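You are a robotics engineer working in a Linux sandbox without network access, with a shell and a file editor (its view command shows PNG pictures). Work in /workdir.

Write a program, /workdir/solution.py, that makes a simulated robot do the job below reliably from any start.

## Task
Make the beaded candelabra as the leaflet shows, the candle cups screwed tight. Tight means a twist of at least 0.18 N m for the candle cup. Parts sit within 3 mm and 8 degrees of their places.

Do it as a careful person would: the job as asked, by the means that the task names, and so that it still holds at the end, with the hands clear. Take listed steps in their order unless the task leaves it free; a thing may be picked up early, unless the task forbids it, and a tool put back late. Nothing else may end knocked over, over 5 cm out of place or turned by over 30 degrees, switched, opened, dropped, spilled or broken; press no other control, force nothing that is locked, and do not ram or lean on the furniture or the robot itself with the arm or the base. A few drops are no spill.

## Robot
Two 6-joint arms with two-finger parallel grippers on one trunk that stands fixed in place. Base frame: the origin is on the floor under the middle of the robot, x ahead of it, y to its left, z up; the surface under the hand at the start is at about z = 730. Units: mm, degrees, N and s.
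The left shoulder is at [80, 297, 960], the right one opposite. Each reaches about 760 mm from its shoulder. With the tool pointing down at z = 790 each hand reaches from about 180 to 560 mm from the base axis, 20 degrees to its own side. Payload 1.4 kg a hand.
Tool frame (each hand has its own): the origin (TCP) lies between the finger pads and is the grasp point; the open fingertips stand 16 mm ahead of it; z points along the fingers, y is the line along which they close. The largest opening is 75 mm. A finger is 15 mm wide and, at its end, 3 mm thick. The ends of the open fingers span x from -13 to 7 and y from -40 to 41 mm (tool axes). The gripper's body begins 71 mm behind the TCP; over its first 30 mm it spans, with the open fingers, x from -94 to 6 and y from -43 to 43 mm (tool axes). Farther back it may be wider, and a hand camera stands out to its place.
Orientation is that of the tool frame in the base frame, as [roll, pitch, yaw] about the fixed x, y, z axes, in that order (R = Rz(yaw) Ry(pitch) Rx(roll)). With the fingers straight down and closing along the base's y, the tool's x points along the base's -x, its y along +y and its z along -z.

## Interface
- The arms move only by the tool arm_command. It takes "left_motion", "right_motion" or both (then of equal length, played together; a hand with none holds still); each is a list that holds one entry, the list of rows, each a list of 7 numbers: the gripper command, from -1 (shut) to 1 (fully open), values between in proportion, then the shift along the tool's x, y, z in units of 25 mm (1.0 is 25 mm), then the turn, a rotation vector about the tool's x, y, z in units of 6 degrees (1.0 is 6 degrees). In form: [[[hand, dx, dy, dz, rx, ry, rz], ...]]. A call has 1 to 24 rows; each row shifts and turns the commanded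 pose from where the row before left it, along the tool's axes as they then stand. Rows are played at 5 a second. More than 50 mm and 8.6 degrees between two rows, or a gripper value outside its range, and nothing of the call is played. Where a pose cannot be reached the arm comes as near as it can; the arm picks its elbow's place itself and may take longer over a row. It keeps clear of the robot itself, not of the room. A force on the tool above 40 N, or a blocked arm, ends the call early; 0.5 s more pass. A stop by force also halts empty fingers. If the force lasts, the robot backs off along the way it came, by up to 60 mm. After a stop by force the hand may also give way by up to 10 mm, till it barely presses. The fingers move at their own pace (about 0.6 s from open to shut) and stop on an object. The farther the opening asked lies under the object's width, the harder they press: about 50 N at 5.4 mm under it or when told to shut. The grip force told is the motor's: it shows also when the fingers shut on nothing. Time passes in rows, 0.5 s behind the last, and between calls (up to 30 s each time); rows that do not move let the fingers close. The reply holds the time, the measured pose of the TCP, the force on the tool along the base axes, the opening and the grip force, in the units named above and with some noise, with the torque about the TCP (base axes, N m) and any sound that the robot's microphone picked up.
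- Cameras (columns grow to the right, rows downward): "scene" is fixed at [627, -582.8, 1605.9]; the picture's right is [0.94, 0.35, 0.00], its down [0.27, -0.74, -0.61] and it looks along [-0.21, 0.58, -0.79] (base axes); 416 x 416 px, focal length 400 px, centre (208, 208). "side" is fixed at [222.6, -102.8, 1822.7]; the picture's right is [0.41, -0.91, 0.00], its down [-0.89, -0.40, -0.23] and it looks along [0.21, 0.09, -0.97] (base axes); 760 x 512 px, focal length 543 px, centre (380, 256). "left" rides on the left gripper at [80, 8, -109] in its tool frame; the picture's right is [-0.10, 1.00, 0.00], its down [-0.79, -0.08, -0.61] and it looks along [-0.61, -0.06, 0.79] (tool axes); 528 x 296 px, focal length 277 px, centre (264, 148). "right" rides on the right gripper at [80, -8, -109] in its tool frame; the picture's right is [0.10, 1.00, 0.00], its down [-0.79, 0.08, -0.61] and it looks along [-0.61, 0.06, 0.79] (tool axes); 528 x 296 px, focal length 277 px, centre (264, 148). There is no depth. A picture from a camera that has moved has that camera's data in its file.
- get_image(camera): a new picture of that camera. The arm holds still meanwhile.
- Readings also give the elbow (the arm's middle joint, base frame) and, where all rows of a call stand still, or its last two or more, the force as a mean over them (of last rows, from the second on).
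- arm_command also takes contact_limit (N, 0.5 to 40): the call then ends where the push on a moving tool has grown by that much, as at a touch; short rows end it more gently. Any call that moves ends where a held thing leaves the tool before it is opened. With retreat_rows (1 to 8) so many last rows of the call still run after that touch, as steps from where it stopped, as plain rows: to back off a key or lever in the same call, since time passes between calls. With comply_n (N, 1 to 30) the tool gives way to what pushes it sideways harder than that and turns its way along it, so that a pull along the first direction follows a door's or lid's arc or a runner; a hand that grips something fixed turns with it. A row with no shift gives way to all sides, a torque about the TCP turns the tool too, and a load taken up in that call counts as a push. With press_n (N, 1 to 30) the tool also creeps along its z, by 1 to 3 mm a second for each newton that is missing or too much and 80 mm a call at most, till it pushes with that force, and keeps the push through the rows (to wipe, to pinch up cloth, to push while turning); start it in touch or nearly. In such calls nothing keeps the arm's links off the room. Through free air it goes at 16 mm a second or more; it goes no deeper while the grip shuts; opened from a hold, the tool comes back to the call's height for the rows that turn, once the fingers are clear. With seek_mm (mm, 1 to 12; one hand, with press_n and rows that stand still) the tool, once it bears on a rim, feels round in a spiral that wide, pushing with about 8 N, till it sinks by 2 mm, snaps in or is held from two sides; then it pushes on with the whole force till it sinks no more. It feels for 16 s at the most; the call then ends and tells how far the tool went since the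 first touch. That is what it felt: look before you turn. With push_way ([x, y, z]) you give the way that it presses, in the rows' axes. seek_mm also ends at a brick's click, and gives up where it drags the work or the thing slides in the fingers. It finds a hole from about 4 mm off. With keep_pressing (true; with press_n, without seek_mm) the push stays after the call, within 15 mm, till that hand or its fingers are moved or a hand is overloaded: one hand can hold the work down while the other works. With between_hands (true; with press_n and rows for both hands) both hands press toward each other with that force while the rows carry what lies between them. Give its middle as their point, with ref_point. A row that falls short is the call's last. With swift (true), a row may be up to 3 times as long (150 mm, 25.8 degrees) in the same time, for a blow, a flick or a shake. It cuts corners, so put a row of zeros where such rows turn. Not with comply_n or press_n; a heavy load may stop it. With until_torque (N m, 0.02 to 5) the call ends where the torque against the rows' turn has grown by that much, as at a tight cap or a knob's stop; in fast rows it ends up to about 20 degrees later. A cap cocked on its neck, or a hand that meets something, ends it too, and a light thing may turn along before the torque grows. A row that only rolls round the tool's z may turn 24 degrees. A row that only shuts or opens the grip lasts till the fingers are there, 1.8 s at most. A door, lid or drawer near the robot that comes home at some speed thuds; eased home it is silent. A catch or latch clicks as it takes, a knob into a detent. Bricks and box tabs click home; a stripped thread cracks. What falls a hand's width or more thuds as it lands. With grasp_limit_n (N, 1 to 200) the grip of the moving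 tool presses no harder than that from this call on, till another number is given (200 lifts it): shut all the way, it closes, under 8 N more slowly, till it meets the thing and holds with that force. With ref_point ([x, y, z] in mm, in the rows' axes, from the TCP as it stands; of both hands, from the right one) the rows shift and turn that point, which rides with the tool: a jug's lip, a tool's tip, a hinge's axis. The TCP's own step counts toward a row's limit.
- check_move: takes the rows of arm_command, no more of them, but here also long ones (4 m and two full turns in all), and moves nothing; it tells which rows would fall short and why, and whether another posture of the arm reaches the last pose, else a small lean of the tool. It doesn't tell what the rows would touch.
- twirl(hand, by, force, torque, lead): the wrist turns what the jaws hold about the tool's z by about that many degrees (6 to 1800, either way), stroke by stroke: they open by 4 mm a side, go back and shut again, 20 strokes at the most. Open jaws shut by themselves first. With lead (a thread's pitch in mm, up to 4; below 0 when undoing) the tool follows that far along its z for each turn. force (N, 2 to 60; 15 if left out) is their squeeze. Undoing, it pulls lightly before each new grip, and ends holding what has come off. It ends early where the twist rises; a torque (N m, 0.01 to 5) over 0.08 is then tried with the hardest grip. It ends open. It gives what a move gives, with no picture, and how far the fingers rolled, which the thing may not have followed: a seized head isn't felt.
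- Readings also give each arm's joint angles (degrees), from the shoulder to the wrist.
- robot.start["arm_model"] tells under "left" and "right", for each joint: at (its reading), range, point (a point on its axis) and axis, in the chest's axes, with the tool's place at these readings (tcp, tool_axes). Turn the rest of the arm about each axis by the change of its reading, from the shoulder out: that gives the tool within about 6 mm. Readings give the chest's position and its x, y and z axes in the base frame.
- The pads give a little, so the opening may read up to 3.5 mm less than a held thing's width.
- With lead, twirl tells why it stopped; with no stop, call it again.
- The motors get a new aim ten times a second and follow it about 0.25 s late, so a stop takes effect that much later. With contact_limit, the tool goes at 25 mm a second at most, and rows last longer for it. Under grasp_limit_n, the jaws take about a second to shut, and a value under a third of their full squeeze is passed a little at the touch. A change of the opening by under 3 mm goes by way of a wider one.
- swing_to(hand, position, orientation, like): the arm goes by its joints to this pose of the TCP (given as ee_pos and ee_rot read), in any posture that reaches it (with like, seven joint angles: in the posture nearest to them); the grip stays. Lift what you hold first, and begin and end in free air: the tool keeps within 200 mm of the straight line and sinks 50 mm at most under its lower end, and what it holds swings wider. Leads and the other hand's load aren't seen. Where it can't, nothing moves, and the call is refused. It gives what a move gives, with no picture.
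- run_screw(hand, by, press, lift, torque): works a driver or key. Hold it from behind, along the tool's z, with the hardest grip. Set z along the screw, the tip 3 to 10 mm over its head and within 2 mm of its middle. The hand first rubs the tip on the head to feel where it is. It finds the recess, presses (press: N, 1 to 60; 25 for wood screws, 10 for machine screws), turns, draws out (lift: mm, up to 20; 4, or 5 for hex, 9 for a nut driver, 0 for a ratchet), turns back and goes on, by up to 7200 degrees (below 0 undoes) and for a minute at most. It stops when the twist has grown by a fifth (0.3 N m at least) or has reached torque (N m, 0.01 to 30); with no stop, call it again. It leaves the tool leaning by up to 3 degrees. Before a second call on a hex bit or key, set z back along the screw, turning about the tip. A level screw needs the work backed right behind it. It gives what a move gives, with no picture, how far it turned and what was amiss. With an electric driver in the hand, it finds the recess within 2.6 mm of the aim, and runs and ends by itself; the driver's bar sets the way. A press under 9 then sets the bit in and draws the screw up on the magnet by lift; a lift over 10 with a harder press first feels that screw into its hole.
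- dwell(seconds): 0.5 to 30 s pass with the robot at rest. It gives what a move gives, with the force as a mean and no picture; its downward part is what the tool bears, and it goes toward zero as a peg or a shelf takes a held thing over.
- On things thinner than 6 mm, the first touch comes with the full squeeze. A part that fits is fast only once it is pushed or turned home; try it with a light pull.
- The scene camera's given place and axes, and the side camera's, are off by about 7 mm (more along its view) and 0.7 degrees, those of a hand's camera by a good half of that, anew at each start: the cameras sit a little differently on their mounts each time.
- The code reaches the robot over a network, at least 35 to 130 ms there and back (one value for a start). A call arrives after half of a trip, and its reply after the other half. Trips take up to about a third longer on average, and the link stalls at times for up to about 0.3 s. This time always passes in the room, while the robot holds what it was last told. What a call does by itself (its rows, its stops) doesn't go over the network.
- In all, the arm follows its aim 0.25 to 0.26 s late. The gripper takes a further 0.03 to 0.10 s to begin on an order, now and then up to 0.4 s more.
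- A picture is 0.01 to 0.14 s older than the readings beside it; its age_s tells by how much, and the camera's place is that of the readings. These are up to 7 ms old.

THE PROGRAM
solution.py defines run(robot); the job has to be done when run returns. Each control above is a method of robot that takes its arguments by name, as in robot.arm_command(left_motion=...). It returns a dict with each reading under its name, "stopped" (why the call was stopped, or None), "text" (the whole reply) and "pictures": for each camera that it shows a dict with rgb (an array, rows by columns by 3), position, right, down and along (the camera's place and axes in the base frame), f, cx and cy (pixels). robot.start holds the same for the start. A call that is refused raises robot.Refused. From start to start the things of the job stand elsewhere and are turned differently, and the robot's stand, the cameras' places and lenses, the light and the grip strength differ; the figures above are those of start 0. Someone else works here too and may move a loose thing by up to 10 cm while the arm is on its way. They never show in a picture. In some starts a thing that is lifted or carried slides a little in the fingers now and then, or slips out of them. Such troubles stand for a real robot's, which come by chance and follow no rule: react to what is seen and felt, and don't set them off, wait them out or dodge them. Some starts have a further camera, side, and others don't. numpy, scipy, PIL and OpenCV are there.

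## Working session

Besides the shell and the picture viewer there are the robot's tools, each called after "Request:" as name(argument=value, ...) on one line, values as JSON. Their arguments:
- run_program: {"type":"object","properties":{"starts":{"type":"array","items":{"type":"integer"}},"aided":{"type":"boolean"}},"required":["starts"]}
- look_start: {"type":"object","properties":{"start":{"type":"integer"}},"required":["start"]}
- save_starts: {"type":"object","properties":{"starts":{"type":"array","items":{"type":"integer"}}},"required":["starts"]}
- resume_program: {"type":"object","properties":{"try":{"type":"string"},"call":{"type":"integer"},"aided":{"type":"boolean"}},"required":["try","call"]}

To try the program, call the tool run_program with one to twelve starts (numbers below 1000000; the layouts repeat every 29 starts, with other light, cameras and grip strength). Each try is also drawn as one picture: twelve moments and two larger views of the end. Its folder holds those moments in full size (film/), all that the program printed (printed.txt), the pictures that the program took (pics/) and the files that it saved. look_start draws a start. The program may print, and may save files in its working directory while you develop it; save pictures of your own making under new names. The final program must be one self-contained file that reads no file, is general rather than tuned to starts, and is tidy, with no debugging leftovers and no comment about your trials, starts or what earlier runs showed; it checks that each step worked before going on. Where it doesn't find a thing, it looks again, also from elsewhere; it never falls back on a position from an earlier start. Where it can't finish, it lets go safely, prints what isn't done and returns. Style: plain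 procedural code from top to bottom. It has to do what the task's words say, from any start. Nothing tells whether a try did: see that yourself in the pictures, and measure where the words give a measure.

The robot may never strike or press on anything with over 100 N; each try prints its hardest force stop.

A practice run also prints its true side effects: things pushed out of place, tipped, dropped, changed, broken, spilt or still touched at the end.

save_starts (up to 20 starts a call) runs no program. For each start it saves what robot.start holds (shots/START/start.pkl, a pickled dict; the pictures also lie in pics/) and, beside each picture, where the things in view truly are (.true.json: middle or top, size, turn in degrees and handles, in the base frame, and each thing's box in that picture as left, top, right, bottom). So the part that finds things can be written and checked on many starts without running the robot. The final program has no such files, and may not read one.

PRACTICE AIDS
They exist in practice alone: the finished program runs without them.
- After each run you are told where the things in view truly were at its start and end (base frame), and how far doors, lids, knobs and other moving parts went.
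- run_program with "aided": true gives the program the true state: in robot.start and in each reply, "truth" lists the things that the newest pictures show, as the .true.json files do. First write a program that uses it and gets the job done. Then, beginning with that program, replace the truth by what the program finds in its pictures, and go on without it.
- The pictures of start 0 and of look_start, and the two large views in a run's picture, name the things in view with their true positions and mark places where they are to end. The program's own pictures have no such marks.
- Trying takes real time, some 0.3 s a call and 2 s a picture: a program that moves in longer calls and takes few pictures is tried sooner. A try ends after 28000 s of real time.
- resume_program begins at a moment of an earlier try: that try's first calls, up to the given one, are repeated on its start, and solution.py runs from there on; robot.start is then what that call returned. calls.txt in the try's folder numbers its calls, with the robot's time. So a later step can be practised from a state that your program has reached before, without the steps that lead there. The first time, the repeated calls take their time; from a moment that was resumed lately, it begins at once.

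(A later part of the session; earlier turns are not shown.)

Request:
run_program(starts=[3,32,35,6,16,45,29,34,50,40,51,55], aided=true)

```text
start 3: the program ran to its end; ended at 253 s after 175 calls; force stops 0; side effects: none; picture: runs/020_start3/film.png
truly, at the start (base frame, mm): blue round bead middle [466.0, 219.0, 749.0], turned 87.0 degrees; white disc bead middle [702.0, -277.0, 736.0], turned 51.0 degrees; orange barrel bead middle [624.0, -8.0, 751.0], turned -90.0 degrees; drip dish middle [568.0, 409.0, 735.0], turned -41.0 degrees; green large round bead middle [436.0, -136.0, 752.0], turned -133.0 degrees; white disc bead middle [637.0, 99.0, 745.0], turned 104.0 degrees; red lantern bead middle [449.0, -30.0, 749.0], turned 20.0 degrees; orange barrel bead middle [414.0, 56.0, 751.0], turned 95.0 degrees; red lantern bead middle [612.0, -313.0, 740.0], turned -1.0 degrees; blue round bead middle [336.0, 73.0, 740.0], turned -50.0 degrees; drip dish middle [633.0, 163.0, 744.0], turned -79.0 degrees; blue round bead middle [344.0, 6.0, 740.0], turned -133.0 degrees; white disc bead middle [440.0, 136.0, 745.0], turned -146.0 degrees; orange barrel bead middle [794.0, -199.0, 742.0], turned 18.0 degrees; drip dish middle [516.0, -325.0, 735.0], turned 159.0 degrees; candle cup middle [359.0, -134.0, 748.0], turned -45.0 degrees
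truly, at the end (base frame, mm): blue round bead middle [466.0, 219.0, 749.0], turned 87.0 degrees; white disc bead middle [702.0, -277.0, 736.0], turned 51.0 degrees; orange barrel bead middle [624.0, -8.0, 751.0], turned -90.0 degrees; drip dish middle [568.0, 409.0, 735.0], turned -41.0 degrees; green large round bead middle [436.0, -136.0, 752.0], turned -133.0 degrees; white disc bead middle [637.0, 99.0, 745.0], turned 104.0 degrees; red lantern bead middle [449.0, -30.0, 749.0], turned 20.0 degrees; orange barrel bead middle [414.0, 56.0, 751.0], turned 95.0 degrees; red lantern bead middle [612.0, -313.0, 740.0], turned -1.0 degrees; blue round bead middle [336.0, 73.0, 740.0], turned -50.0 degrees; drip dish middle [633.0, 163.0, 744.0], turned -79.0 degrees; blue round bead middle [344.0, 6.0, 740.0], turned -133.0 degrees; white disc bead middle [440.0, 136.0, 745.0], turned -146.0 degrees; orange barrel bead middle [796.0, -199.0, 742.0], turned 18.0 degrees; drip dish middle [516.0, -325.0, 735.0], turned 159.0 degrees; candle cup middle [359.0, -134.0, 748.0], turned -45.0 degrees
end 252.6 {-1: [], 0: [], 1: []}

start 32: the program ran to its end; ended at 249 s after 175 calls; force stops 0; side effects: none; picture: runs/020_start32/film.png
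truly, at the start (base frame, mm): blue round bead middle [466.0, 219.0, 749.0], turned 87.0 degrees; white disc bead middle [702.0, -277.0, 736.0], turned 51.0 degrees; orange barrel bead middle [624.0, -8.0, 751.0], turned -90.0 degrees; drip dish middle [568.0, 409.0, 735.0], turned -41.0 degrees; green large round bead middle [436.0, -136.0, 752.0], turned -133.0 degrees; white disc bead middle [637.0, 99.0, 745.0], turned 104.0 degrees; red lantern bead middle [449.0, -30.0, 749.0], turned 20.0 degrees; orange barrel bead middle [414.0, 56.0, 751.0], turned 95.0 degrees; red lantern bead middle [612.0, -313.0, 740.0], turned -1.0 degrees; blue round bead middle [336.0, 73.0, 740.0], turned -50.0 degrees; drip dish middle [633.0, 163.0, 744.0], turned -79.0 degrees; blue round bead middle [344.0, 6.0, 740.0], turned -133.0 degrees; white disc bead middle [440.0, 136.0, 745.0], turned -146.0 degrees; orange barrel bead middle [794.0, -199.0, 742.0], turned 18.0 degrees; drip dish middle [516.0, -325.0, 735.0], turned 159.0 degrees; candle cup middle [359.0, -134.0, 748.0], turned -45.0 degrees
truly, at the end (base frame, mm): blue round bead middle [466.0, 219.0, 749.0], turned 87.0 degrees; white disc bead middle [702.0, -277.0, 736.0], turned 51.0 degrees; orange barrel bead middle [624.0, -8.0, 751.0], turned -90.0 degrees; drip dish middle [568.0, 409.0, 735.0], turned -41.0 degrees; green large round bead middle [436.0, -136.0, 752.0], turned -133.0 degrees; white disc bead middle [637.0, 99.0, 745.0], turned 104.0 degrees; red lantern bead middle [449.0, -30.0, 749.0], turned 20.0 degrees; orange barrel bead middle [414.0, 56.0, 751.0], turned 95.0 degrees; red lantern bead middle [612.0, -313.0, 740.0], turned -1.0 degrees; blue round bead middle [336.0,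 73.0, 740.0], turned -50.0 degrees; drip dish middle [633.0, 163.0, 744.0], turned -79.0 degrees; blue round bead middle [344.0, 6.0, 740.0], turned -133.0 degrees; white disc bead middle [440.0, 136.0, 745.0], turned -146.0 degrees; orange barrel bead middle [798.0, -199.0, 742.0], turned 18.0 degrees; drip dish middle [516.0, -325.0, 735.0], turned 159.0 degrees; candle cup middle [359.0, -134.0, 748.0], turned -45.0 degrees
end 248.9 {-1: [], 0: [], 1: []}

start 35: the program ran to its end; ended at 175 s after 141 calls; force stops 0; side effects: none; picture: runs/020_start35/film.png
truly, at the start (base frame, mm): blue round bead middle [350.0, 43.0, 740.0], turned -76.0 degrees; white disc bead middle [557.0, -321.0, 736.0], turned 122.0 degrees; orange barrel bead middle [532.0, 313.0, 751.0], turned 134.0 degrees; drip dish middle [544.0, 414.0, 735.0], turned -173.0 degrees; green large round bead middle [380.0, -298.0, 743.0], turned -139.0 degrees; white disc bead middle [636.0, 44.0, 745.0], turned -90.0 degrees; red lantern bead middle [440.0, 38.0, 749.0], turned 178.0 degrees; orange barrel bead middle [698.0, 381.0, 742.0], turned 69.0 degrees; red lantern bead middle [382.0, -162.0, 742.0], turned 55.0 degrees; blue round bead middle [460.0, 393.0, 740.0], turned 67.0 degrees; drip dish middle [754.0, 298.0, 735.0], turned 44.0 degrees; blue round bead middle [730.0, -281.0, 740.0], turned -73.0 degrees; white disc bead middle [344.0, 239.0, 736.0], turned 75.0 degrees; orange barrel bead middle [414.0, -75.0, 751.0], turned -90.0 degrees; drip dish middle [476.0, -120.0, 744.0], turned 34.0 degrees; candle cup middle [649.0, -35.0, 757.0], turned 5.0 degrees
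truly, at the end (base frame, mm): blue round bead middle [350.0, 43.0, 740.0], turned -76.0 degrees; white disc bead middle [557.0, -321.0, 736.0], turned 122.0 degrees; orange barrel bead middle [532.0, 313.0, 751.0], turned 134.0 degrees; drip dish middle [544.0, 414.0, 735.0], turned -173.0 degrees; green large round bead middle [380.0, -298.0, 743.0], turned -139.0 degrees; white disc bead middle [636.0, 44.0, 745.0], turned -90.0 degrees; red lantern bead middle [440.0, 38.0, 749.0], turned 178.0 degrees; orange barrel bead middle [698.0, 381.0, 742.0], turned 69.0 degrees; red lantern bead middle [382.0, -162.0, 742.0], turned 55.0 degrees; blue round bead middle [460.0, 393.0, 740.0], turned 67.0 degrees; drip dish middle [314.0, -7.0, 735.0], turned -9.0 degrees; blue round bead middle [454.0, -25.0, 749.0], turned -59.0 degrees; white disc bead middle [344.0, 239.0, 736.0], turned 75.0 degrees; orange barrel bead middle [414.0, -75.0, 751.0], turned -90.0 degrees; drip dish middle [476.0, -120.0, 744.0], turned 34.0 degrees; candle cup middle [649.0, -35.0, 757.0], turned 5.0 degrees
end 175.4 {-1: [], 0: [], 1: []}

start 6: the program ran to its end; ended at 181 s after 129 calls; force stops 0; side effects: none; picture: runs/020_start6/film.png
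truly, at the start (base frame, mm): blue round bead middle [350.0, 43.0, 740.0], turned -76.0 degrees; white disc bead middle [557.0, -321.0, 736.0], turned 122.0 degrees; orange barrel bead middle [532.0, 313.0, 751.0], turned 134.0 degrees; drip dish middle [544.0, 414.0, 735.0], turned -173.0 degrees; green large round bead middle [380.0, -298.0, 743.0], turned -139.0 degrees; white disc bead middle [636.0, 44.0, 745.0], turned -90.0 degrees; red lantern bead middle [440.0, 38.0, 749.0], turned 178.0 degrees; orange barrel bead middle [698.0, 381.0, 742.0], turned 69.0 degrees; red lantern bead middle [382.0, -162.0, 742.0], turned 55.0 degrees; blue round bead middle [460.0, 393.0, 740.0], turned 67.0 degrees; drip dish middle [754.0, 298.0, 735.0], turned 44.0 degrees; blue round bead middle [730.0, -281.0, 740.0], turned -73.0 degrees; white disc bead middle [344.0, 239.0, 736.0], turned 75.0 degrees; orange barrel bead middle [414.0, -75.0, 751.0], turned -90.0 degrees; drip dish middle [476.0, -120.0, 744.0], turned 34.0 degrees; candle cup middle [649.0, -35.0, 757.0], turned 5.0 degrees
truly, at the end (base frame, mm): blue round bead middle [350.0, 43.0, 740.0], turned -76.0 degrees; white disc bead middle [557.0, -321.0, 736.0], turned 122.0 degrees; orange barrel bead middle [532.0, 313.0, 751.0], turned 134.0 degrees; drip dish middle [544.0, 414.0, 735.0], turned -173.0 degrees; green large round bead middle [380.0, -298.0, 743.0], turned -139.0 degrees; white disc bead middle [636.0, 44.0, 745.0], turned -90.0 degrees; red lantern bead middle [440.0, 38.0, 749.0], turned 178.0 degrees; orange barrel bead middle [698.0, 381.0, 742.0], turned 69.0 degrees; red lantern bead middle [382.0, -162.0, 742.0], turned 55.0 degrees; blue round bead middle [460.0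, 393.0, 740.0], turned 67.0 degrees; drip dish middle [319.0, -9.0, 735.0], turned -7.0 degrees; blue round bead middle [718.0, -285.0, 743.0], turned -78.0 degrees; white disc bead middle [344.0, 239.0, 736.0], turned 75.0 degrees; orange barrel bead middle [414.0, -75.0, 751.0], turned -90.0 degrees; drip dish middle [476.0, -120.0, 744.0], turned 34.0 degrees; candle cup middle [649.0, -35.0, 757.0], turned 5.0 degrees
end 181.1 {-1: [], 0: [], 1: []}

start 16: the program ran to its end; ended at 228 s after 170 calls; force stops 0; side effects: none; picture: runs/020_start16/film.png
truly, at the start (base frame, mm): blue round bead middle [643.0, 34.0, 749.0], turned -160.0 degrees; white disc bead middle [738.0, -247.0, 736.0], turned 17.0 degrees; orange barrel bead middle [765.0, 302.0, 742.0], turned -117.0 degrees; drip dish middle [634.0, 171.0, 744.0], turned 156.0 degrees; green large round bead middle [503.0, -299.0, 743.0], turned -48.0 degrees; white disc bead middle [438.0, 245.0, 745.0], turned 74.0 degrees; red lantern bead middle [353.0, 119.0, 740.0], turned 35.0 degrees; orange barrel bead middle [574.0, 270.0, 751.0], turned -93.0 degrees; red lantern bead middle [459.0, 157.0, 749.0], turned -168.0 degrees; blue round bead middle [706.0, 336.0, 740.0], turned 124.0 degrees; drip dish middle [331.0, -40.0, 735.0], turned -97.0 degrees; blue round bead middle [626.0, -153.0, 749.0], turned -66.0 degrees; white disc bead middle [574.0, 383.0, 736.0], turned 133.0 degrees; orange barrel bead middle [383.0, -304.0, 742.0], turned 112.0 degrees; drip dish middle [432.0, -137.0, 744.0], turned -27.0 degrees; candle cup middle [576.0, -298.0, 748.0], turned -132.0 degrees
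truly, at the end (base frame, mm): blue round bead middle [454.0, 75.0, 749.0], turned -165.0 degrees; white disc bead middle [353.0, 27.0, 736.0], turned 62.0 degrees; orange barrel bead middle [454.0, -1.0, 751.0], turned -155.0 degrees; drip dish middle [634.0, 171.0, 744.0], turned 156.0 degrees; green large round bead middle [503.0, -299.0, 743.0], turned -48.0 degrees; white disc bead middle [438.0, 245.0, 745.0], turned 74.0 degrees; red lantern bead middle [353.0, 119.0, 740.0], turned 35.0 degrees; orange barrel bead middle [574.0, 270.0, 751.0], turned -93.0 degrees; red lantern bead middle [459.0, 157.0, 749.0], turned -168.0 degrees; blue round bead middle [452.0, -75.0, 749.0], turned 77.0 degrees; drip dish middle [331.0, -40.0, 735.0], turned -97.0 degrees; blue round bead middle [626.0, -153.0, 749.0], turned -66.0 degrees; white disc bead middle [574.0, 383.0, 736.0], turned 133.0 degrees; orange barrel bead middle [383.0, -304.0, 742.0], turned 112.0 degrees; drip dish middle [432.0, -137.0, 744.0], turned -27.0 degrees; candle cup middle [576.0, -298.0, 748.0], turned -132.0 degrees
end 228.0 {-1: [], 0: [], 1: []}

start 45: the program ran to its end; ended at 201 s after 150 calls; force stops 0; side effects: none; picture: runs/020_start45/film.png
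truly, at the start (base frame, mm): blue round bead middle [643.0, 34.0, 749.0], turned -160.0 degrees; white disc bead middle [738.0, -246.0, 736.0], turned 17.0 degrees; orange barrel bead middle [764.0, 303.0, 742.0], turned -117.0 degrees; drip dish middle [634.0, 171.0, 744.0], turned 156.0 degrees; green large round bead middle [503.0, -299.0, 743.0], turned -48.0 degrees; white disc bead middle [438.0, 245.0, 745.0], turned 74.0 degrees; red lantern bead middle [353.0, 119.0, 740.0], turned 35.0 degrees; orange barrel bead middle [574.0, 270.0, 751.0], turned -93.0 degrees; red lantern bead middle [459.0, 157.0, 749.0], turned -168.0 degrees; blue round bead middle [706.0, 336.0, 740.0], turned 124.0 degrees; drip dish middle [331.0, -40.0, 735.0], turned -97.0 degrees; blue round bead middle [626.0, -153.0, 749.0], turned -66.0 degrees; white disc bead middle [574.0, 383.0, 736.0], turned 133.0 degrees; orange barrel bead middle [384.0, -303.0, 742.0], turned 112.0 degrees; drip dish middle [432.0, -137.0, 744.0], turned -27.0 degrees; candle cup middle [576.0, -297.0, 748.0], turned -132.0 degrees
truly, at the end (base frame, mm): blue round bead middle [643.0, 34.0, 749.0], turned -160.0 degrees; white disc bead middle [452.0, -1.0, 745.0], turned 48.0 degrees; orange barrel bead middle [351.0, 25.0, 742.0], turned -160.0 degrees; drip dish middle [634.0, 171.0, 744.0], turned 156.0 degrees; green large round bead middle [503.0, -299.0, 743.0], turned -48.0 degrees; white disc bead middle [438.0, 245.0, 745.0], turned 74.0 degrees; red lantern bead middle [353.0, 119.0, 740.0], turned 35.0 degrees; orange barrel bead middle [574.0, 270.0, 751.0], turned -93.0 degrees; red lantern bead middle [459.0, 157.0, 749.0], turned -168.0 degrees; blue round bead middle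 [451.0, -74.0, 749.0], turned 77.0 degrees; drip dish middle [331.0, -40.0, 735.0], turned -97.0 degrees; blue round bead middle [626.0, -153.0, 749.0], turned -66.0 degrees; white disc bead middle [574.0, 383.0, 736.0], turned 133.0 degrees; orange barrel bead middle [384.0, -303.0, 742.0], turned 112.0 degrees; drip dish middle [432.0, -137.0, 744.0], turned -27.0 degrees; candle cup middle [576.0, -297.0, 748.0], turned -132.0 degrees
end 200.5 {-1: [], 0: [], 1: []}

start 29: the program ran to its end; ended at 246 s after 165 calls; force stops 0; side effects: none; picture: runs/020_start29/film.png
truly, at the start (base frame, mm): blue round bead middle [417.0, 413.0, 740.0], turned 80.0 degrees; white disc bead middle [588.0, -223.0, 745.0], turned 21.0 degrees; orange barrel bead middle [621.0, -12.0, 751.0], turned -116.0 degrees; drip dish middle [425.0, 153.0, 744.0], turned -60.0 degrees; green large round bead middle [338.0, 110.0, 743.0], turned -71.0 degrees; white disc bead middle [499.0, 316.0, 745.0], turned -90.0 degrees; red lantern bead middle [323.0, -234.0, 740.0], turned 121.0 degrees; orange barrel bead middle [715.0, 338.0, 742.0], turned -127.0 degrees; red lantern bead middle [413.0, -214.0, 749.0], turned -125.0 degrees; blue round bead middle [420.0, 231.0, 749.0], turned 114.0 degrees; drip dish middle [632.0, 59.0, 744.0], turned -5.0 degrees; blue round bead middle [484.0, -103.0, 749.0], turned 2.0 degrees; white disc bead middle [321.0, -53.0, 736.0], turned 45.0 degrees; orange barrel bead middle [412.0, -78.0, 751.0], turned 0.0 degrees; drip dish middle [729.0, -256.0, 735.0], turned -63.0 degrees; candle cup middle [444.0, 88.0, 757.0], turned -157.0 degrees
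truly, at the end (base frame, mm): blue round bead middle [417.0, 413.0, 740.0], turned 80.0 degrees; white disc bead middle [588.0, -223.0, 745.0], turned 21.0 degrees; orange barrel bead middle [621.0, -12.0, 751.0], turned -116.0 degrees; drip dish middle [425.0, 153.0, 744.0], turned -60.0 degrees; green large round bead middle [338.0, 110.0, 743.0], turned -71.0 degrees; white disc bead middle [499.0, 316.0, 745.0], turned -90.0 degrees; red lantern bead middle [323.0, -234.0, 740.0], turned 121.0 degrees; orange barrel bead middle [715.0, 338.0, 742.0], turned -127.0 degrees; red lantern bead middle [413.0, -214.0, 749.0], turned -125.0 degrees; blue round bead middle [420.0, 231.0, 749.0], turned 114.0 degrees; drip dish middle [632.0, 59.0, 744.0], turned -5.0 degrees; blue round bead middle [484.0, -103.0, 749.0], turned 2.0 degrees; white disc bead middle [321.0, -53.0, 736.0], turned 45.0 degrees; orange barrel bead middle [412.0, -78.0, 751.0], turned 0.0 degrees; drip dish middle [709.0, -212.0, 735.0], turned -65.0 degrees; candle cup middle [444.0, 88.0, 757.0], turned -157.0 degrees
end 246.1 {-1: [], 0: [], 1: []}

start 34: the program ran to its end; ended at 119 s after 96 calls; force stops 0; side effects: none; picture: runs/020_start34/film.png
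truly, at the start (base frame, mm): blue round bead middle [421.0, 57.0, 749.0], turned 91.0 degrees; white disc bead middle [598.0, -134.0, 745.0], turned 105.0 degrees; orange barrel bead middle [460.0, -159.0, 751.0], turned 133.0 degrees; drip dish middle [346.0, 25.0, 735.0], turned 131.0 degrees; green large round bead middle [597.0, -299.0, 752.0], turned -104.0 degrees; white disc bead middle [743.0, 210.0, 736.0], turned -138.0 degrees; red lantern bead middle [455.0, -337.0, 749.0], turned -113.0 degrees; orange barrel bead middle [373.0, 191.0, 740.0], turned -81.0 degrees; red lantern bead middle [447.0, -96.0, 749.0], turned -103.0 degrees; blue round bead middle [487.0, 133.0, 749.0], turned 31.0 degrees; drip dish middle [635.0, 126.0, 744.0], turned -6.0 degrees; blue round bead middle [638.0, -187.0, 749.0], turned -65.0 degrees; white disc bead middle [438.0, 138.0, 745.0], turned 107.0 degrees; orange barrel bead middle [514.0, -209.0, 751.0], turned 54.0 degrees; drip dish middle [639.0, -404.0, 735.0], turned 35.0 degrees; candle cup middle [397.0, -414.0, 748.0], turned 67.0 degrees
truly, at the end (base frame, mm): blue round bead middle [421.0, 57.0, 749.0], turned 91.0 degrees; white disc bead middle [598.0, -134.0, 745.0], turned 105.0 degrees; orange barrel bead middle [460.0, -159.0, 751.0], turned 133.0 degrees; drip dish middle [346.0, 25.0, 735.0], turned 131.0 degrees; green large round bead middle [597.0, -299.0, 752.0], turned -104.0 degrees; white disc bead middle [452.0, -1.0, 745.0], turned -171.0 degrees; red lantern bead middle [455.0, -337.0, 749.0], turned -113.0 degrees; orange barrel bead middle [373.0, 191.0, 740.0], turned -81.0 degrees; red lantern bead middle [447.0, -96.0, 749.0], turned -103.0 degrees; blue round bead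 middle [487.0, 133.0, 749.0], turned 31.0 degrees; drip dish middle [635.0, 126.0, 744.0], turned -6.0 degrees; blue round bead middle [638.0, -187.0, 749.0], turned -64.0 degrees; white disc bead middle [438.0, 138.0, 745.0], turned 107.0 degrees; orange barrel bead middle [514.0, -209.0, 751.0], turned 54.0 degrees; drip dish middle [639.0, -404.0, 735.0], turned 35.0 degrees; candle cup middle [397.0, -414.0, 748.0], turned 67.0 degrees
end 118.5 {-1: [], 0: [], 1: []}

start 50: the program ran to its end; ended at 257 s after 150 calls; force stops 0; side effects: none; picture: runs/020_start50/film.png
truly, at the start (base frame, mm): blue round bead middle [687.0, -32.0, 749.0], turned 102.0 degrees; white disc bead middle [488.0, -359.0, 736.0], turned 170.0 degrees; orange barrel bead middle [580.0, 170.0, 751.0], turned 1.0 degrees; drip dish middle [474.0, 236.0, 744.0], turned 126.0 degrees; green large round bead middle [691.0, -323.0, 743.0], turned -154.0 degrees; white disc bead middle [668.0, 24.0, 745.0], turned -31.0 degrees; red lantern bead middle [397.0, -13.0, 740.0], turned 165.0 degrees; orange barrel bead middle [421.0, 327.0, 742.0], turned -119.0 degrees; red lantern bead middle [352.0, -172.0, 740.0], turned 35.0 degrees; blue round bead middle [474.0, 163.0, 749.0], turned 52.0 degrees; drip dish middle [677.0, 367.0, 735.0], turned 151.0 degrees; blue round bead middle [548.0, -364.0, 740.0], turned 13.0 degrees; white disc bead middle [498.0, 337.0, 736.0], turned -159.0 degrees; orange barrel bead middle [534.0, -273.0, 751.0], turned 91.0 degrees; drip dish middle [546.0, -225.0, 744.0], turned -4.0 degrees; candle cup middle [484.0, -138.0, 757.0], turned 110.0 degrees
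truly, at the end (base frame, mm): blue round bead middle [333.0, -4.0, 740.0], turned 132.0 degrees; white disc bead middle [488.0, -359.0, 736.0], turned 170.0 degrees; orange barrel bead middle [580.0, 171.0, 751.0], turned -5.0 degrees; drip dish middle [474.0, 236.0, 744.0], turned 126.0 degrees; green large round bead middle [691.0, -323.0, 743.0], turned -154.0 degrees; white disc bead middle [687.0, 23.0, 745.0], turned -49.0 degrees; red lantern bead middle [397.0, -13.0, 740.0], turned 165.0 degrees; orange barrel bead middle [421.0, 327.0, 742.0], turned -119.0 degrees; red lantern bead middle [352.0, -172.0, 740.0], turned 35.0 degrees; blue round bead middle [474.0, 163.0, 749.0], turned 52.0 degrees; drip dish middle [677.0, 367.0, 735.0], turned 151.0 degrees; blue round bead middle [548.0, -364.0, 740.0], turned 13.0 degrees; white disc bead middle [498.0, 337.0, 736.0], turned -159.0 degrees; orange barrel bead middle [534.0, -273.0, 751.0], turned 91.0 degrees; drip dish middle [546.0, -225.0, 744.0], turned -4.0 degrees; candle cup middle [484.0, -138.0, 757.0], turned 110.0 degrees
end 256.6 {-1: [], 0: [], 1: []}

start 40: the program ran to its end; ended at 110 s after 84 calls; force stops 0; side effects: none; picture: runs/020_start40/film.png
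truly, at the start (base frame, mm): blue round bead middle [353.0, 162.0, 740.0], turned -83.0 degrees; white disc bead middle [536.0, -164.0, 745.0], turned 55.0 degrees; orange barrel bead middle [420.0, 168.0, 751.0], turned 126.0 degrees; drip dish middle [740.0, 293.0, 735.0], turned 171.0 degrees; green large round bead middle [337.0, -25.0, 743.0], turned -81.0 degrees; white disc bead middle [424.0, 404.0, 736.0], turned 116.0 degrees; red lantern bead middle [443.0, -227.0, 749.0], turned -159.0 degrees; orange barrel bead middle [629.0, 270.0, 751.0], turned 38.0 degrees; red lantern bead middle [295.0, -93.0, 740.0], turned 5.0 degrees; blue round bead middle [551.0, 255.0, 749.0], turned 103.0 degrees; drip dish middle [426.0, 244.0, 744.0], turned 49.0 degrees; blue round bead middle [387.0, -297.0, 740.0], turned -65.0 degrees; white disc bead middle [446.0, -99.0, 745.0], turned 12.0 degrees; orange barrel bead middle [502.0, -214.0, 751.0], turned 12.0 degrees; drip dish middle [637.0, -329.0, 735.0], turned 134.0 degrees; candle cup middle [608.0, -133.0, 757.0], turned -173.0 degrees
truly, at the end (base frame, mm): blue round bead middle [353.0, 162.0, 740.0], turned -83.0 degrees; white disc bead middle [536.0, -164.0, 745.0], turned 55.0 degrees; orange barrel bead middle [420.0, 168.0, 751.0], turned 126.0 degrees; drip dish middle [451.0, -2.0, 744.0], turned 110.0 degrees; green large round bead middle [337.0, -25.0, 743.0], turned -81.0 degrees; white disc bead middle [424.0, 404.0, 736.0], turned 116.0 degrees; red lantern bead middle [443.0, -227.0, 749.0], turned -159.0 degrees; orange barrel bead middle [629.0, 270.0, 751.0], turned 38.0 degrees; red lantern bead middle [295.0, -93.0, 740.0], turned 5.0 degrees; blue round bead middle [551.0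, 255.0, 749.0], turned 103.0 degrees; drip dish middle [426.0, 243.0, 744.0], turned 49.0 degrees; blue round bead middle [387.0, -297.0, 740.0], turned -65.0 degrees; white disc bead middle [446.0, -99.0, 745.0], turned 12.0 degrees; orange barrel bead middle [502.0, -214.0, 751.0], turned 12.0 degrees; drip dish middle [637.0, -329.0, 735.0], turned 134.0 degrees; candle cup middle [608.0, -133.0, 757.0], turned -173.0 degrees
end 110.1 {-1: [], 0: [], 1: []}

start 51: the program ran to its end; ended at 110 s after 83 calls; force stops 0; side effects: none; picture: runs/020_start51/film.png
truly, at the start (base frame, mm): blue round bead middle [603.0, 74.0, 749.0], turned -152.0 degrees; white disc bead middle [611.0, -272.0, 736.0], turned -45.0 degrees; orange barrel bead middle [429.0, 366.0, 751.0], turned -136.0 degrees; drip dish middle [546.0, 446.0, 735.0], turned 25.0 degrees; green large round bead middle [478.0, -67.0, 752.0], turned -34.0 degrees; white disc bead middle [432.0, 313.0, 745.0], turned 57.0 degrees; red lantern bead middle [460.0, -255.0, 740.0], turned 7.0 degrees; orange barrel bead middle [735.0, 337.0, 742.0], turned 144.0 degrees; red lantern bead middle [444.0, 35.0, 749.0], turned -85.0 degrees; blue round bead middle [535.0, 377.0, 750.0], turned -142.0 degrees; drip dish middle [331.0, 275.0, 735.0], turned 153.0 degrees; blue round bead middle [572.0, -68.0, 749.0], turned -134.0 degrees; white disc bead middle [598.0, 124.0, 745.0], turned -72.0 degrees; orange barrel bead middle [424.0, 110.0, 751.0], turned -2.0 degrees; drip dish middle [279.0, -4.0, 735.0], turned -15.0 degrees; candle cup middle [425.0, -134.0, 757.0], turned -88.0 degrees
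truly, at the end (base frame, mm): blue round bead middle [603.0, 74.0, 749.0], turned -152.0 degrees; white disc bead middle [611.0, -272.0, 736.0], turned -45.0 degrees; orange barrel bead middle [429.0, 366.0, 751.0], turned -136.0 degrees; drip dish middle [546.0, 446.0, 735.0], turned 25.0 degrees; green large round bead middle [478.0, -67.0, 752.0], turned -34.0 degrees; white disc bead middle [432.0, 313.0, 745.0], turned 57.0 degrees; red lantern bead middle [460.0, -255.0, 740.0], turned 7.0 degrees; orange barrel bead middle [352.0, 0.0, 742.0], turned 93.0 degrees; red lantern bead middle [444.0, 35.0, 749.0], turned -85.0 degrees; blue round bead middle [535.0, 377.0, 750.0], turned -142.0 degrees; drip dish middle [331.0, 275.0, 735.0], turned 153.0 degrees; blue round bead middle [572.0, -68.0, 749.0], turned -134.0 degrees; white disc bead middle [598.0, 124.0, 745.0], turned -72.0 degrees; orange barrel bead middle [424.0, 110.0, 751.0], turned -2.0 degrees; drip dish middle [279.0, -4.0, 735.0], turned -15.0 degrees; candle cup middle [425.0, -134.0, 757.0], turned -88.0 degrees
end 109.8 {-1: [], 0: [], 1: []}

start 55: the program ran to its end; ended at 255 s after 162 calls; force stops 0; side effects: none; picture: runs/020_start55/film.png
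truly, at the start (base frame, mm): blue round bead middle [404.0, 190.0, 740.0], turned -89.0 degrees; white disc bead middle [624.0, -189.0, 736.0], turned 176.0 degrees; orange barrel bead middle [692.0, 507.0, 742.0], turned 88.0 degrees; drip dish middle [676.0, 239.0, 744.0], turned 83.0 degrees; green large round bead middle [490.0, -43.0, 752.0], turned -55.0 degrees; white disc bead middle [414.0, 331.0, 736.0], turned -42.0 degrees; red lantern bead middle [506.0, 153.0, 749.0], turned 101.0 degrees; orange barrel bead middle [488.0, 409.0, 751.0], turned 135.0 degrees; red lantern bead middle [660.0, -37.0, 749.0], turned 114.0 degrees; blue round bead middle [474.0, 345.0, 749.0], turned -98.0 degrees; drip dish middle [680.0, 389.0, 744.0], turned 24.0 degrees; blue round bead middle [382.0, 33.0, 740.0], turned -9.0 degrees; white disc bead middle [408.0, 105.0, 736.0], turned -44.0 degrees; orange barrel bead middle [537.0, -126.0, 751.0], turned 41.0 degrees; drip dish middle [486.0, 58.0, 744.0], turned 169.0 degrees; candle cup middle [402.0, -21.0, 748.0], turned -93.0 degrees
truly, at the end (base frame, mm): blue round bead middle [404.0, 190.0, 740.0], turned -89.0 degrees; white disc bead middle [624.0, -189.0, 736.0], turned 176.0 degrees; orange barrel bead middle [335.0, 77.0, 742.0], turned 76.0 degrees; drip dish middle [676.0, 239.0, 744.0], turned 83.0 degrees; green large round bead middle [490.0, -43.0, 752.0], turned -55.0 degrees; white disc bead middle [414.0, 331.0, 736.0], turned -42.0 degrees; red lantern bead middle [506.0, 153.0, 749.0], turned 101.0 degrees; orange barrel bead middle [488.0, 409.0, 751.0], turned 135.0 degrees; red lantern bead middle [374.0, -73.0, 740.0], turned 126.0 degrees; blue round bead middle [474.0,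 345.0, 749.0], turned -98.0 degrees; drip dish middle [680.0, 389.0, 744.0], turned 24.0 degrees; blue round bead middle [382.0, 33.0, 740.0], turned -9.0 degrees; white disc bead middle [408.0, 105.0, 736.0], turned -44.0 degrees; orange barrel bead middle [537.0, -126.0, 751.0], turned 41.0 degrees; drip dish middle [486.0, 58.0, 744.0], turned 169.0 degrees; candle cup middle [402.0, -21.0, 748.0], turned -93.0 degrees
end 255.4 {-1: [], 0: [], 1: []}
```

```bash
cd /workdir; for s in 3 32 6 29; do echo "=== $s"; tail -n +4 runs/020_start$s/out.txt | grep -v "held v\|PUT\| base v" | sed 's/array//g; s/np.float64//g' | cut -c1-230 | head -24; done
```

```text
=== 3
  55.1 #56 PLAN 1 () None
  55.1 #56 NEXT orange [ 793.4 -198.6  742. ] [ 0.  0.  1.] 740
  55.1 #56 RAKE ('right', 'orange', ([ 793.4, -198.6,  742. ]), ([ 0.,  0.,  1.]), (66, 90, -4), (15.1), 'err [-0.6  0.4 -0. ] tilt 0')
  68.1 #59  look v26 1.16 moved [ 0.1  0.7 -1.2] axis [ 0.  0.  1.] err [-0.5  1.2 -1.2] tilt 0
  86.7 #71 SEARCHED [ 793.4 -198.6  742. ] {} [('orange', ([ 794.7, -198.1,  741.9]), ([ 0.,  0.,  1.]), 1.1)]
  86.7 #71 RAKED [('rake<', ([ 4.5, -0.2, -0.8])), ('rake<', ([ 4.3,  1.5, -2.3])), ('rake<', ([ 4.9,  0. , -3.3]))] err [-0.3  0.9 -0.1] tilt 0
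  86.7 #71 PLAN 1 () None
  86.7 #71 NEXT orange [ 794.7 -198.1  741.9] [ 0.  0.  1.] 742
  86.7 #71 RAKE ('right', 'orange', ([ 794.7, -198.1,  741.9]), ([ 0.,  0.,  1.]), (66, 90, -4), (15.5), 'err [-0.3  0.9 -0.1] tilt 0')
  93.9 #75  look v30 1.16 moved [-0.3  2.  -1.2] axis [ 0.  0.  1.] err [-0.6  2.9 -1.3] tilt 0
 112.7 #87 SEARCHED [ 794.7 -198.1  741.9] {} [('orange', ([ 795.1, -198.4,  741.9]), ([ 0.,  0.,  1.]), 1.13)]
 112.7 #87 RAKED [('rake<', ([ 4.6,  0. , -1.1])), ('rake<', ([ 3.6,  0.6, -2.5])), ('rake<', ([ 2.8, -0.3, -0.8]))] err [ 0.1  0.6 -0.1] tilt 0
 112.7 #87 PLAN 1 () None
 112.7 #87 NEXT orange [ 795.1 -198.4  741.9] [ 0.  0.  1.] 742
 112.7 #87 RAKE ('right', 'orange', ([ 795.1, -198.4,  741.9]), ([ 0.,  0.,  1.]), (66, 90, -4), (15.6), 'err [ 0.1  0.6 -0.1] tilt 0')
 119.5 #91  look v34 1.16 moved [-0.5  2.8 -1.2] axis [ 0.  0.  1.] err [-0.4  3.4 -1.3] tilt 0
 138.8 #103 SEARCHED [ 795.1 -198.4  741.9] {} [('orange', ([ 794.3, -198.7,  741.8]), ([ 0.,  0.,  1.]), 1.13)]
 138.8 #103 RAKED [('rake<', ([ 3.5,  0.5, -1.4])), ('rake<', ([ 4.8,  0.3, -2.8])), ('rake<', ([ 0.3, -0.4, -0.6]))] err [-0.7  0.3 -0.2] tilt 0
 138.8 #103 PLAN 1 () None
 138.8 #103 NEXT orange [ 794.3 -198.7  741.8] [ 0.  0.  1.] 741
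 138.8 #103 RAKE ('right', 'orange', ([ 794.3, -198.7,  741.8]), ([ 0.,  0.,  1.]), (66, 90, -4), (15.4), 'err [-0.7  0.3 -0.2] tilt 0')
 145.5 #107  look v38 1.15 moved [ 0.6  2.4 -1. ] axis [ 0.  0.  1.] err [-0.1  2.7 -1.2] tilt 0
 165.9 #119 SEARCHED [ 794.3 -198.7  741.8] {} [('orange', ([ 794.1, -198.5,  741.9]), ([ 0.,  0.,  1.]), 1.09)]
 165.9 #119 RAKED [('rake<', ([ 3.6, -0.2, -0.7])), ('rake<', ([ 3.5,  0.6, -1.4])), ('rake<', ([-4.2, -0.6,  1.3]))] err [-0.9  0.5 -0.1] tilt 0
=== 32
  54.6 #56 PLAN 1 () None
  54.6 #56 NEXT orange [ 793.6 -198.   742. ] [ 0.  0.  1.] 741
  54.6 #56 RAKE ('right', 'orange', ([ 793.6, -198. ,  742. ]), ([ 0.,  0.,  1.]), (66, 90, -4), (15.0), 'err [-0.4  1.  -0. ] tilt 0')
  67.3 #59  look v26 1.17 moved [-2.   1.2 -4. ] axis [ 0.  0.  1.] err [-2.5  2.3 -4. ] tilt 0
  85.0 #71 SEARCHED [ 793.6 -198.   742. ] {} [('orange', ([ 792.8, -198.2,  741.9]), ([ 0.,  0.,  1.]), 1.06)]
  85.0 #71 RAKED [('rake<', ([ 4.8, -0.5, -3.1])), ('rake<', ([ 2.6,  0.6, -1.7])), ('rake<', ([ 2.5, -0.3, -0.9]))] err [-1.2  0.8 -0.1] tilt 0
  85.0 #71 PLAN 1 () None
  85.0 #71 NEXT orange [ 792.8 -198.2  741.9] [ 0.  0.  1.] 740
  85.0 #71 RAKE ('right', 'orange', ([ 792.8, -198.2,  741.9]), ([ 0.,  0.,  1.]), (66, 90, -4), (14.9), 'err [-1.2  0.8 -0.1] tilt 0')
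  92.2 #75  look v30 1.18 moved [-1.7  3.4 -3.9] axis [ 0.  0.  1.] err [-2.9  4.2 -4. ] tilt 0
 110.1 #87 SEARCHED [ 792.8 -198.2  741.9] {} [('orange', ([ 794.7, -197.9,  741.9]), ([ 0.,  0.,  1.]), 1.09)]
 110.1 #87 RAKED [('rake<', ([ 3.5, -0.5, -2.3])), ('rake<', ([ 4.9,  0. , -3.8])), ('rake<', ([ 1.3, -0.5, -1.1]))] err [-0.3  1.1 -0.1] tilt 0
 110.1 #87 PLAN 1 () None
 110.1 #87 NEXT orange [ 794.7 -197.9  741.9] [ 0.  0.  1.] 742
 110.1 #87 RAKE ('right', 'orange', ([ 794.7, -197.9,  741.9]), ([ 0.,  0.,  1.]), (66, 90, -4), (15.3), 'err [-0.3  1.1 -0.1] tilt 0')
 116.9 #91  look v34 1.18 moved [-2.2  3.8 -3.8] axis [ 0.  0.  1.] err [-2.4  4.9 -3.9] tilt 0
 135.9 #103 SEARCHED [ 794.7 -197.9  741.9] {} [('orange', ([ 793.9, -197.6,  741.8]), ([ 0.,  0.,  1.]), 1.09)]
 135.9 #103 RAKED [('rake<', ([ 5.9,  1.2, -3. ])), ('rake<', ([ 2.8,  0.4, -1.9])), ('rake<', ([ 2.8,  0.2, -1.8]))] err [-2.1  0.4 -0.2] tilt 0
 135.9 #103 PLAN 1 () None
 135.9 #103 NEXT orange [ 793.9 -197.6  741.8] [ 0.  0.  1.] 741
 135.9 #103 RAKE ('right', 'orange', ([ 793.9, -197.6,  741.8]), ([ 0.,  0.,  1.]), (66, 90, -4), (15.2), 'err [-2.1  0.4 -0.2] tilt 0')
 142.6 #107  look v38 1.19 moved [-1.   3.5 -3.7] axis [ 0.  0.  1.] err [-3.1  3.9 -3.9] tilt 0
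 161.0 #119 SEARCHED [ 793.9 -197.6  741.8] {} [('orange', ([ 796.2, -197.2,  741.8]), ([ 0.,  0.,  1.]), 1.12)]
 161.0 #119 RAKED [('rake<', ([ 5.3,  0.1, -2.5])), ('rake<', ([ 4. ,  0.5, -2.5])), ('rake<', ([ 2.8,  0.6, -2.3]))] err [-0.8  0.8 -0.2] tilt 0
=== 6
  61.1 #56 PLAN 1 () None
  61.1 #56 NEXT dish [ 754.9  299.   734.9] [ 0.  0.  1.] 695
  61.1 #56 RAKE ('left', 'dish', ([ 754.9,  299. ,  734.9]), ([ 0.,  0.,  1.]), (58, 50, 6), (14.8), 'err [ 0.9  1.  -0.1] tilt 0')
  72.8 #59  look v26 0.97 moved [-0.2 -0.6  1.5] axis [ 0.  0.  1.] err [ 0.7  0.4  1.5] tilt 0
  89.8 #71 SEARCHED [ 754.9  299.   734.9] {} [('dish', ([ 727.3,  301.4,  735.1]), ([ 0.,  0.,  1.]), 0.99)]
  89.8 #71 RAKED [('rake<', ([ 6.5,  0.1, -1.3])), ('rake<', ([ 2.2,  0.2, -0.6])), ('rake<', ([ 3. ,  0.5, -1.2]))] err [ 1.3  1.4  0.1] tilt 0
  89.8 #71 PLAN blue () right [ 730.2 -281.3  740.5] h2 t47 lift 0 cost 1.0 onto None
  89.8 #71 NEXT blue [ 730.2 -281.3  740.5] [ 0.  0.  1.] 670
  89.8 #71 RAKE ('right', 'blue', ([ 730.2, -281.3,  740.5]), ([ 0.,  0.,  1.]), (46, 0, -4), (10.4), 'err [ 0.2 -0.3  0.5] tilt 0')
  98.1 #75  look v30 1.19 moved [ 0.   0.1 -1.9] axis [ 0.  0.  1.] err [ 0.2 -0.2 -1.4] tilt 0
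 114.2 #87 SEARCHED [ 730.2 -281.3  740.5] {} [('blue', ([ 719.7, -284.2,  743.2]), ([-0.8, -0.2,  0.6]), 1.17)]
 114.2 #87 RAKED [('rake<', ([ 4.2,  1.4, -0.2])), ('rake<', ([ 3.7,  0.5, -1.5])), ('rake<', ([ 0.4,  0.1, -0.9]))] err [ 1.7  0.8  0.2] tilt 52
 114.2 #87 PLAN dish () left [ 727.3  301.4  735.1] h0 t47 lift 0 cost 1.0 onto None
 114.2 #87 NEXT dish [ 727.3  301.4  735.1] [ 0.  0.  1.] 667
 121.4 #90  look v34 1.03 moved [-0.4 -2.4  1. ] axis [ 0.  0.  1.] err [ 0.9 -1.   1.1] tilt 0
 126.5 #93  close v35 True [ 1.  -0.3 -0.6] err [ 1.7 -1.6  1. ] tilt 0 elbow 29
 133.6 #96  take [ 4.4 -0.  13.4] w 42.8 [(43.4, 10.9), (42.8, 49.7)]
 152.0 #106 PLAN blue () right [ 719.7 -284.2  743.2] h14 t47 lift 0 cost 61.2 onto None
 152.0 #106 NEXT blue [ 719.7 -284.2  743.2] [-0.8 -0.2  0.6] 660
 159.3 #110  look v38 1.10 moved [ 0.   0.5 -2.2] axis [-0.3 -0.7  0.6] err [ 1.7  1.3 -2. ] tilt 52
 159.3 #110  take None []
 159.3 #110 PLAN blue () right [ 719.7 -283.7  741. ] h-22 t47 lift 0 cost 16.6 onto None
 159.3 #110 NEXT blue [ 719.7 -283.7  741. ] [-0.3 -0.7  0.6] 660
 161.5 #112  look v39 1.28 moved [ 0.1  0.9 -0.4] axis [-0.8 -0.1  0.6] err [ 1.8  2.2 -2.5] tilt 52
=== 29
  54.4 #56 PLAN dish () right [ 729.3 -257.8  734.9] h16 t50 lift 0 cost 1.9 onto None
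  54.4 #56 NEXT dish [ 729.3 -257.8  734.9] [ 0.  0.  1.] 671
  54.4 #56 RAKE ('right', 'dish', ([ 729.3, -257.8,  734.9]), ([ 0.,  0.,  1.]), (50, 50, 6), (14.1), 'err [ 0.3 -1.8 -0.1] tilt 0')
  66.8 #59  look v26 None
  82.0 #71 SEARCHED [ 729.3 -257.8  734.9] {} [('dish', ([ 774.2, -210.5,  735.1]), ([ 0.,  0.,  1.]), 0.97)]
  82.0 #71 RAKED [('rake<', ([ 2.6,  0.5, -1.7])), ('rake<', ([ 3. , -0.1, -1. ])), ('rake<', ([ 3.2,  0.2, -1.3]))] err [ 0.2  0.5  0.1] tilt 0
  82.0 #71 PLAN 1 () None
  82.0 #71 NEXT dish [ 774.2 -210.5  735.1] [ 0.  0.  1.] 720
  82.0 #71 RAKE ('right', 'dish', ([ 774.2, -210.5,  735.1]), ([ 0.,  0.,  1.]), (62, -50, 6), (17.4), 'err [ 0.2  0.5  0.1] tilt 0')
  86.7 #74  look v30 1.00 moved [ 0.1  0.8  0.5] axis [ 0.  0.  1.] err [ 0.3  1.2  0.6] tilt 0
 105.5 #86 SEARCHED [ 774.2 -210.5  735.1] {} [('dish', ([ 765.8, -212.4,  735.1]), ([ 0.,  0.,  1.]), 0.99)]
 105.5 #86 RAKED [('rake<', ([ 5.2,  0.3, -1.8])), ('rake<', ([ 5.8,  1.2, -2.5])), ('rake<', ([ 1.8, -0.3, -2. ]))] err [-0.2 -0.4  0.1] tilt 0
 105.5 #86 PLAN 1 () None
 105.5 #86 NEXT dish [ 765.8 -212.4  735.1] [ 0.  0.  1.] 711
 105.5 #86 RAKE ('right', 'dish', ([ 765.8, -212.4,  735.1]), ([ 0.,  0.,  1.]), (62, -50, 6), (15.2), 'err [-0.2 -0.4  0.1] tilt 0')
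 110.0 #89  look v34 0.98 moved [ 0.   2.9 -0.5] axis [ 0.  0.  1.] err [-0.2  2.5 -0.5] tilt 0
 125.8 #101 SEARCHED [ 765.8 -212.4  735.1] {} [('dish', ([ 742.7, -216.2,  735.2]), ([ 0.,  0.,  1.]), 1.0)]
 125.8 #101 RAKED [('rake<', ([ 2.3,  1.3, -0.9])), ('rake<', ([ 3.4,  0.3, -0.7])), ('rake<', ([ 1.5,  1. , -1.1]))] err [-0.3 -1.2  0.2] tilt 0
 125.8 #101 PLAN dish () right [ 742.7 -216.2  735.2] h25 t56 lift 0 cost 9.4 onto None
 125.8 #101 NEXT dish [ 742.7 -216.2  735.2] [ 0.  0.  1.] 688
 128.9 #103  look v38 1.03 moved [ 1.7  2.2 -0.1] axis [ 0.  0.  1.] err [ 1.4  1.   0.1] tilt 0
 138.0 #105  close v38 False [-4.7 -0.2  3.5] err [ 1.4  1.   0.1] tilt 0 elbow 23
 143.9 #107  take None []
 143.9 #107 PLAN 1 () None
```

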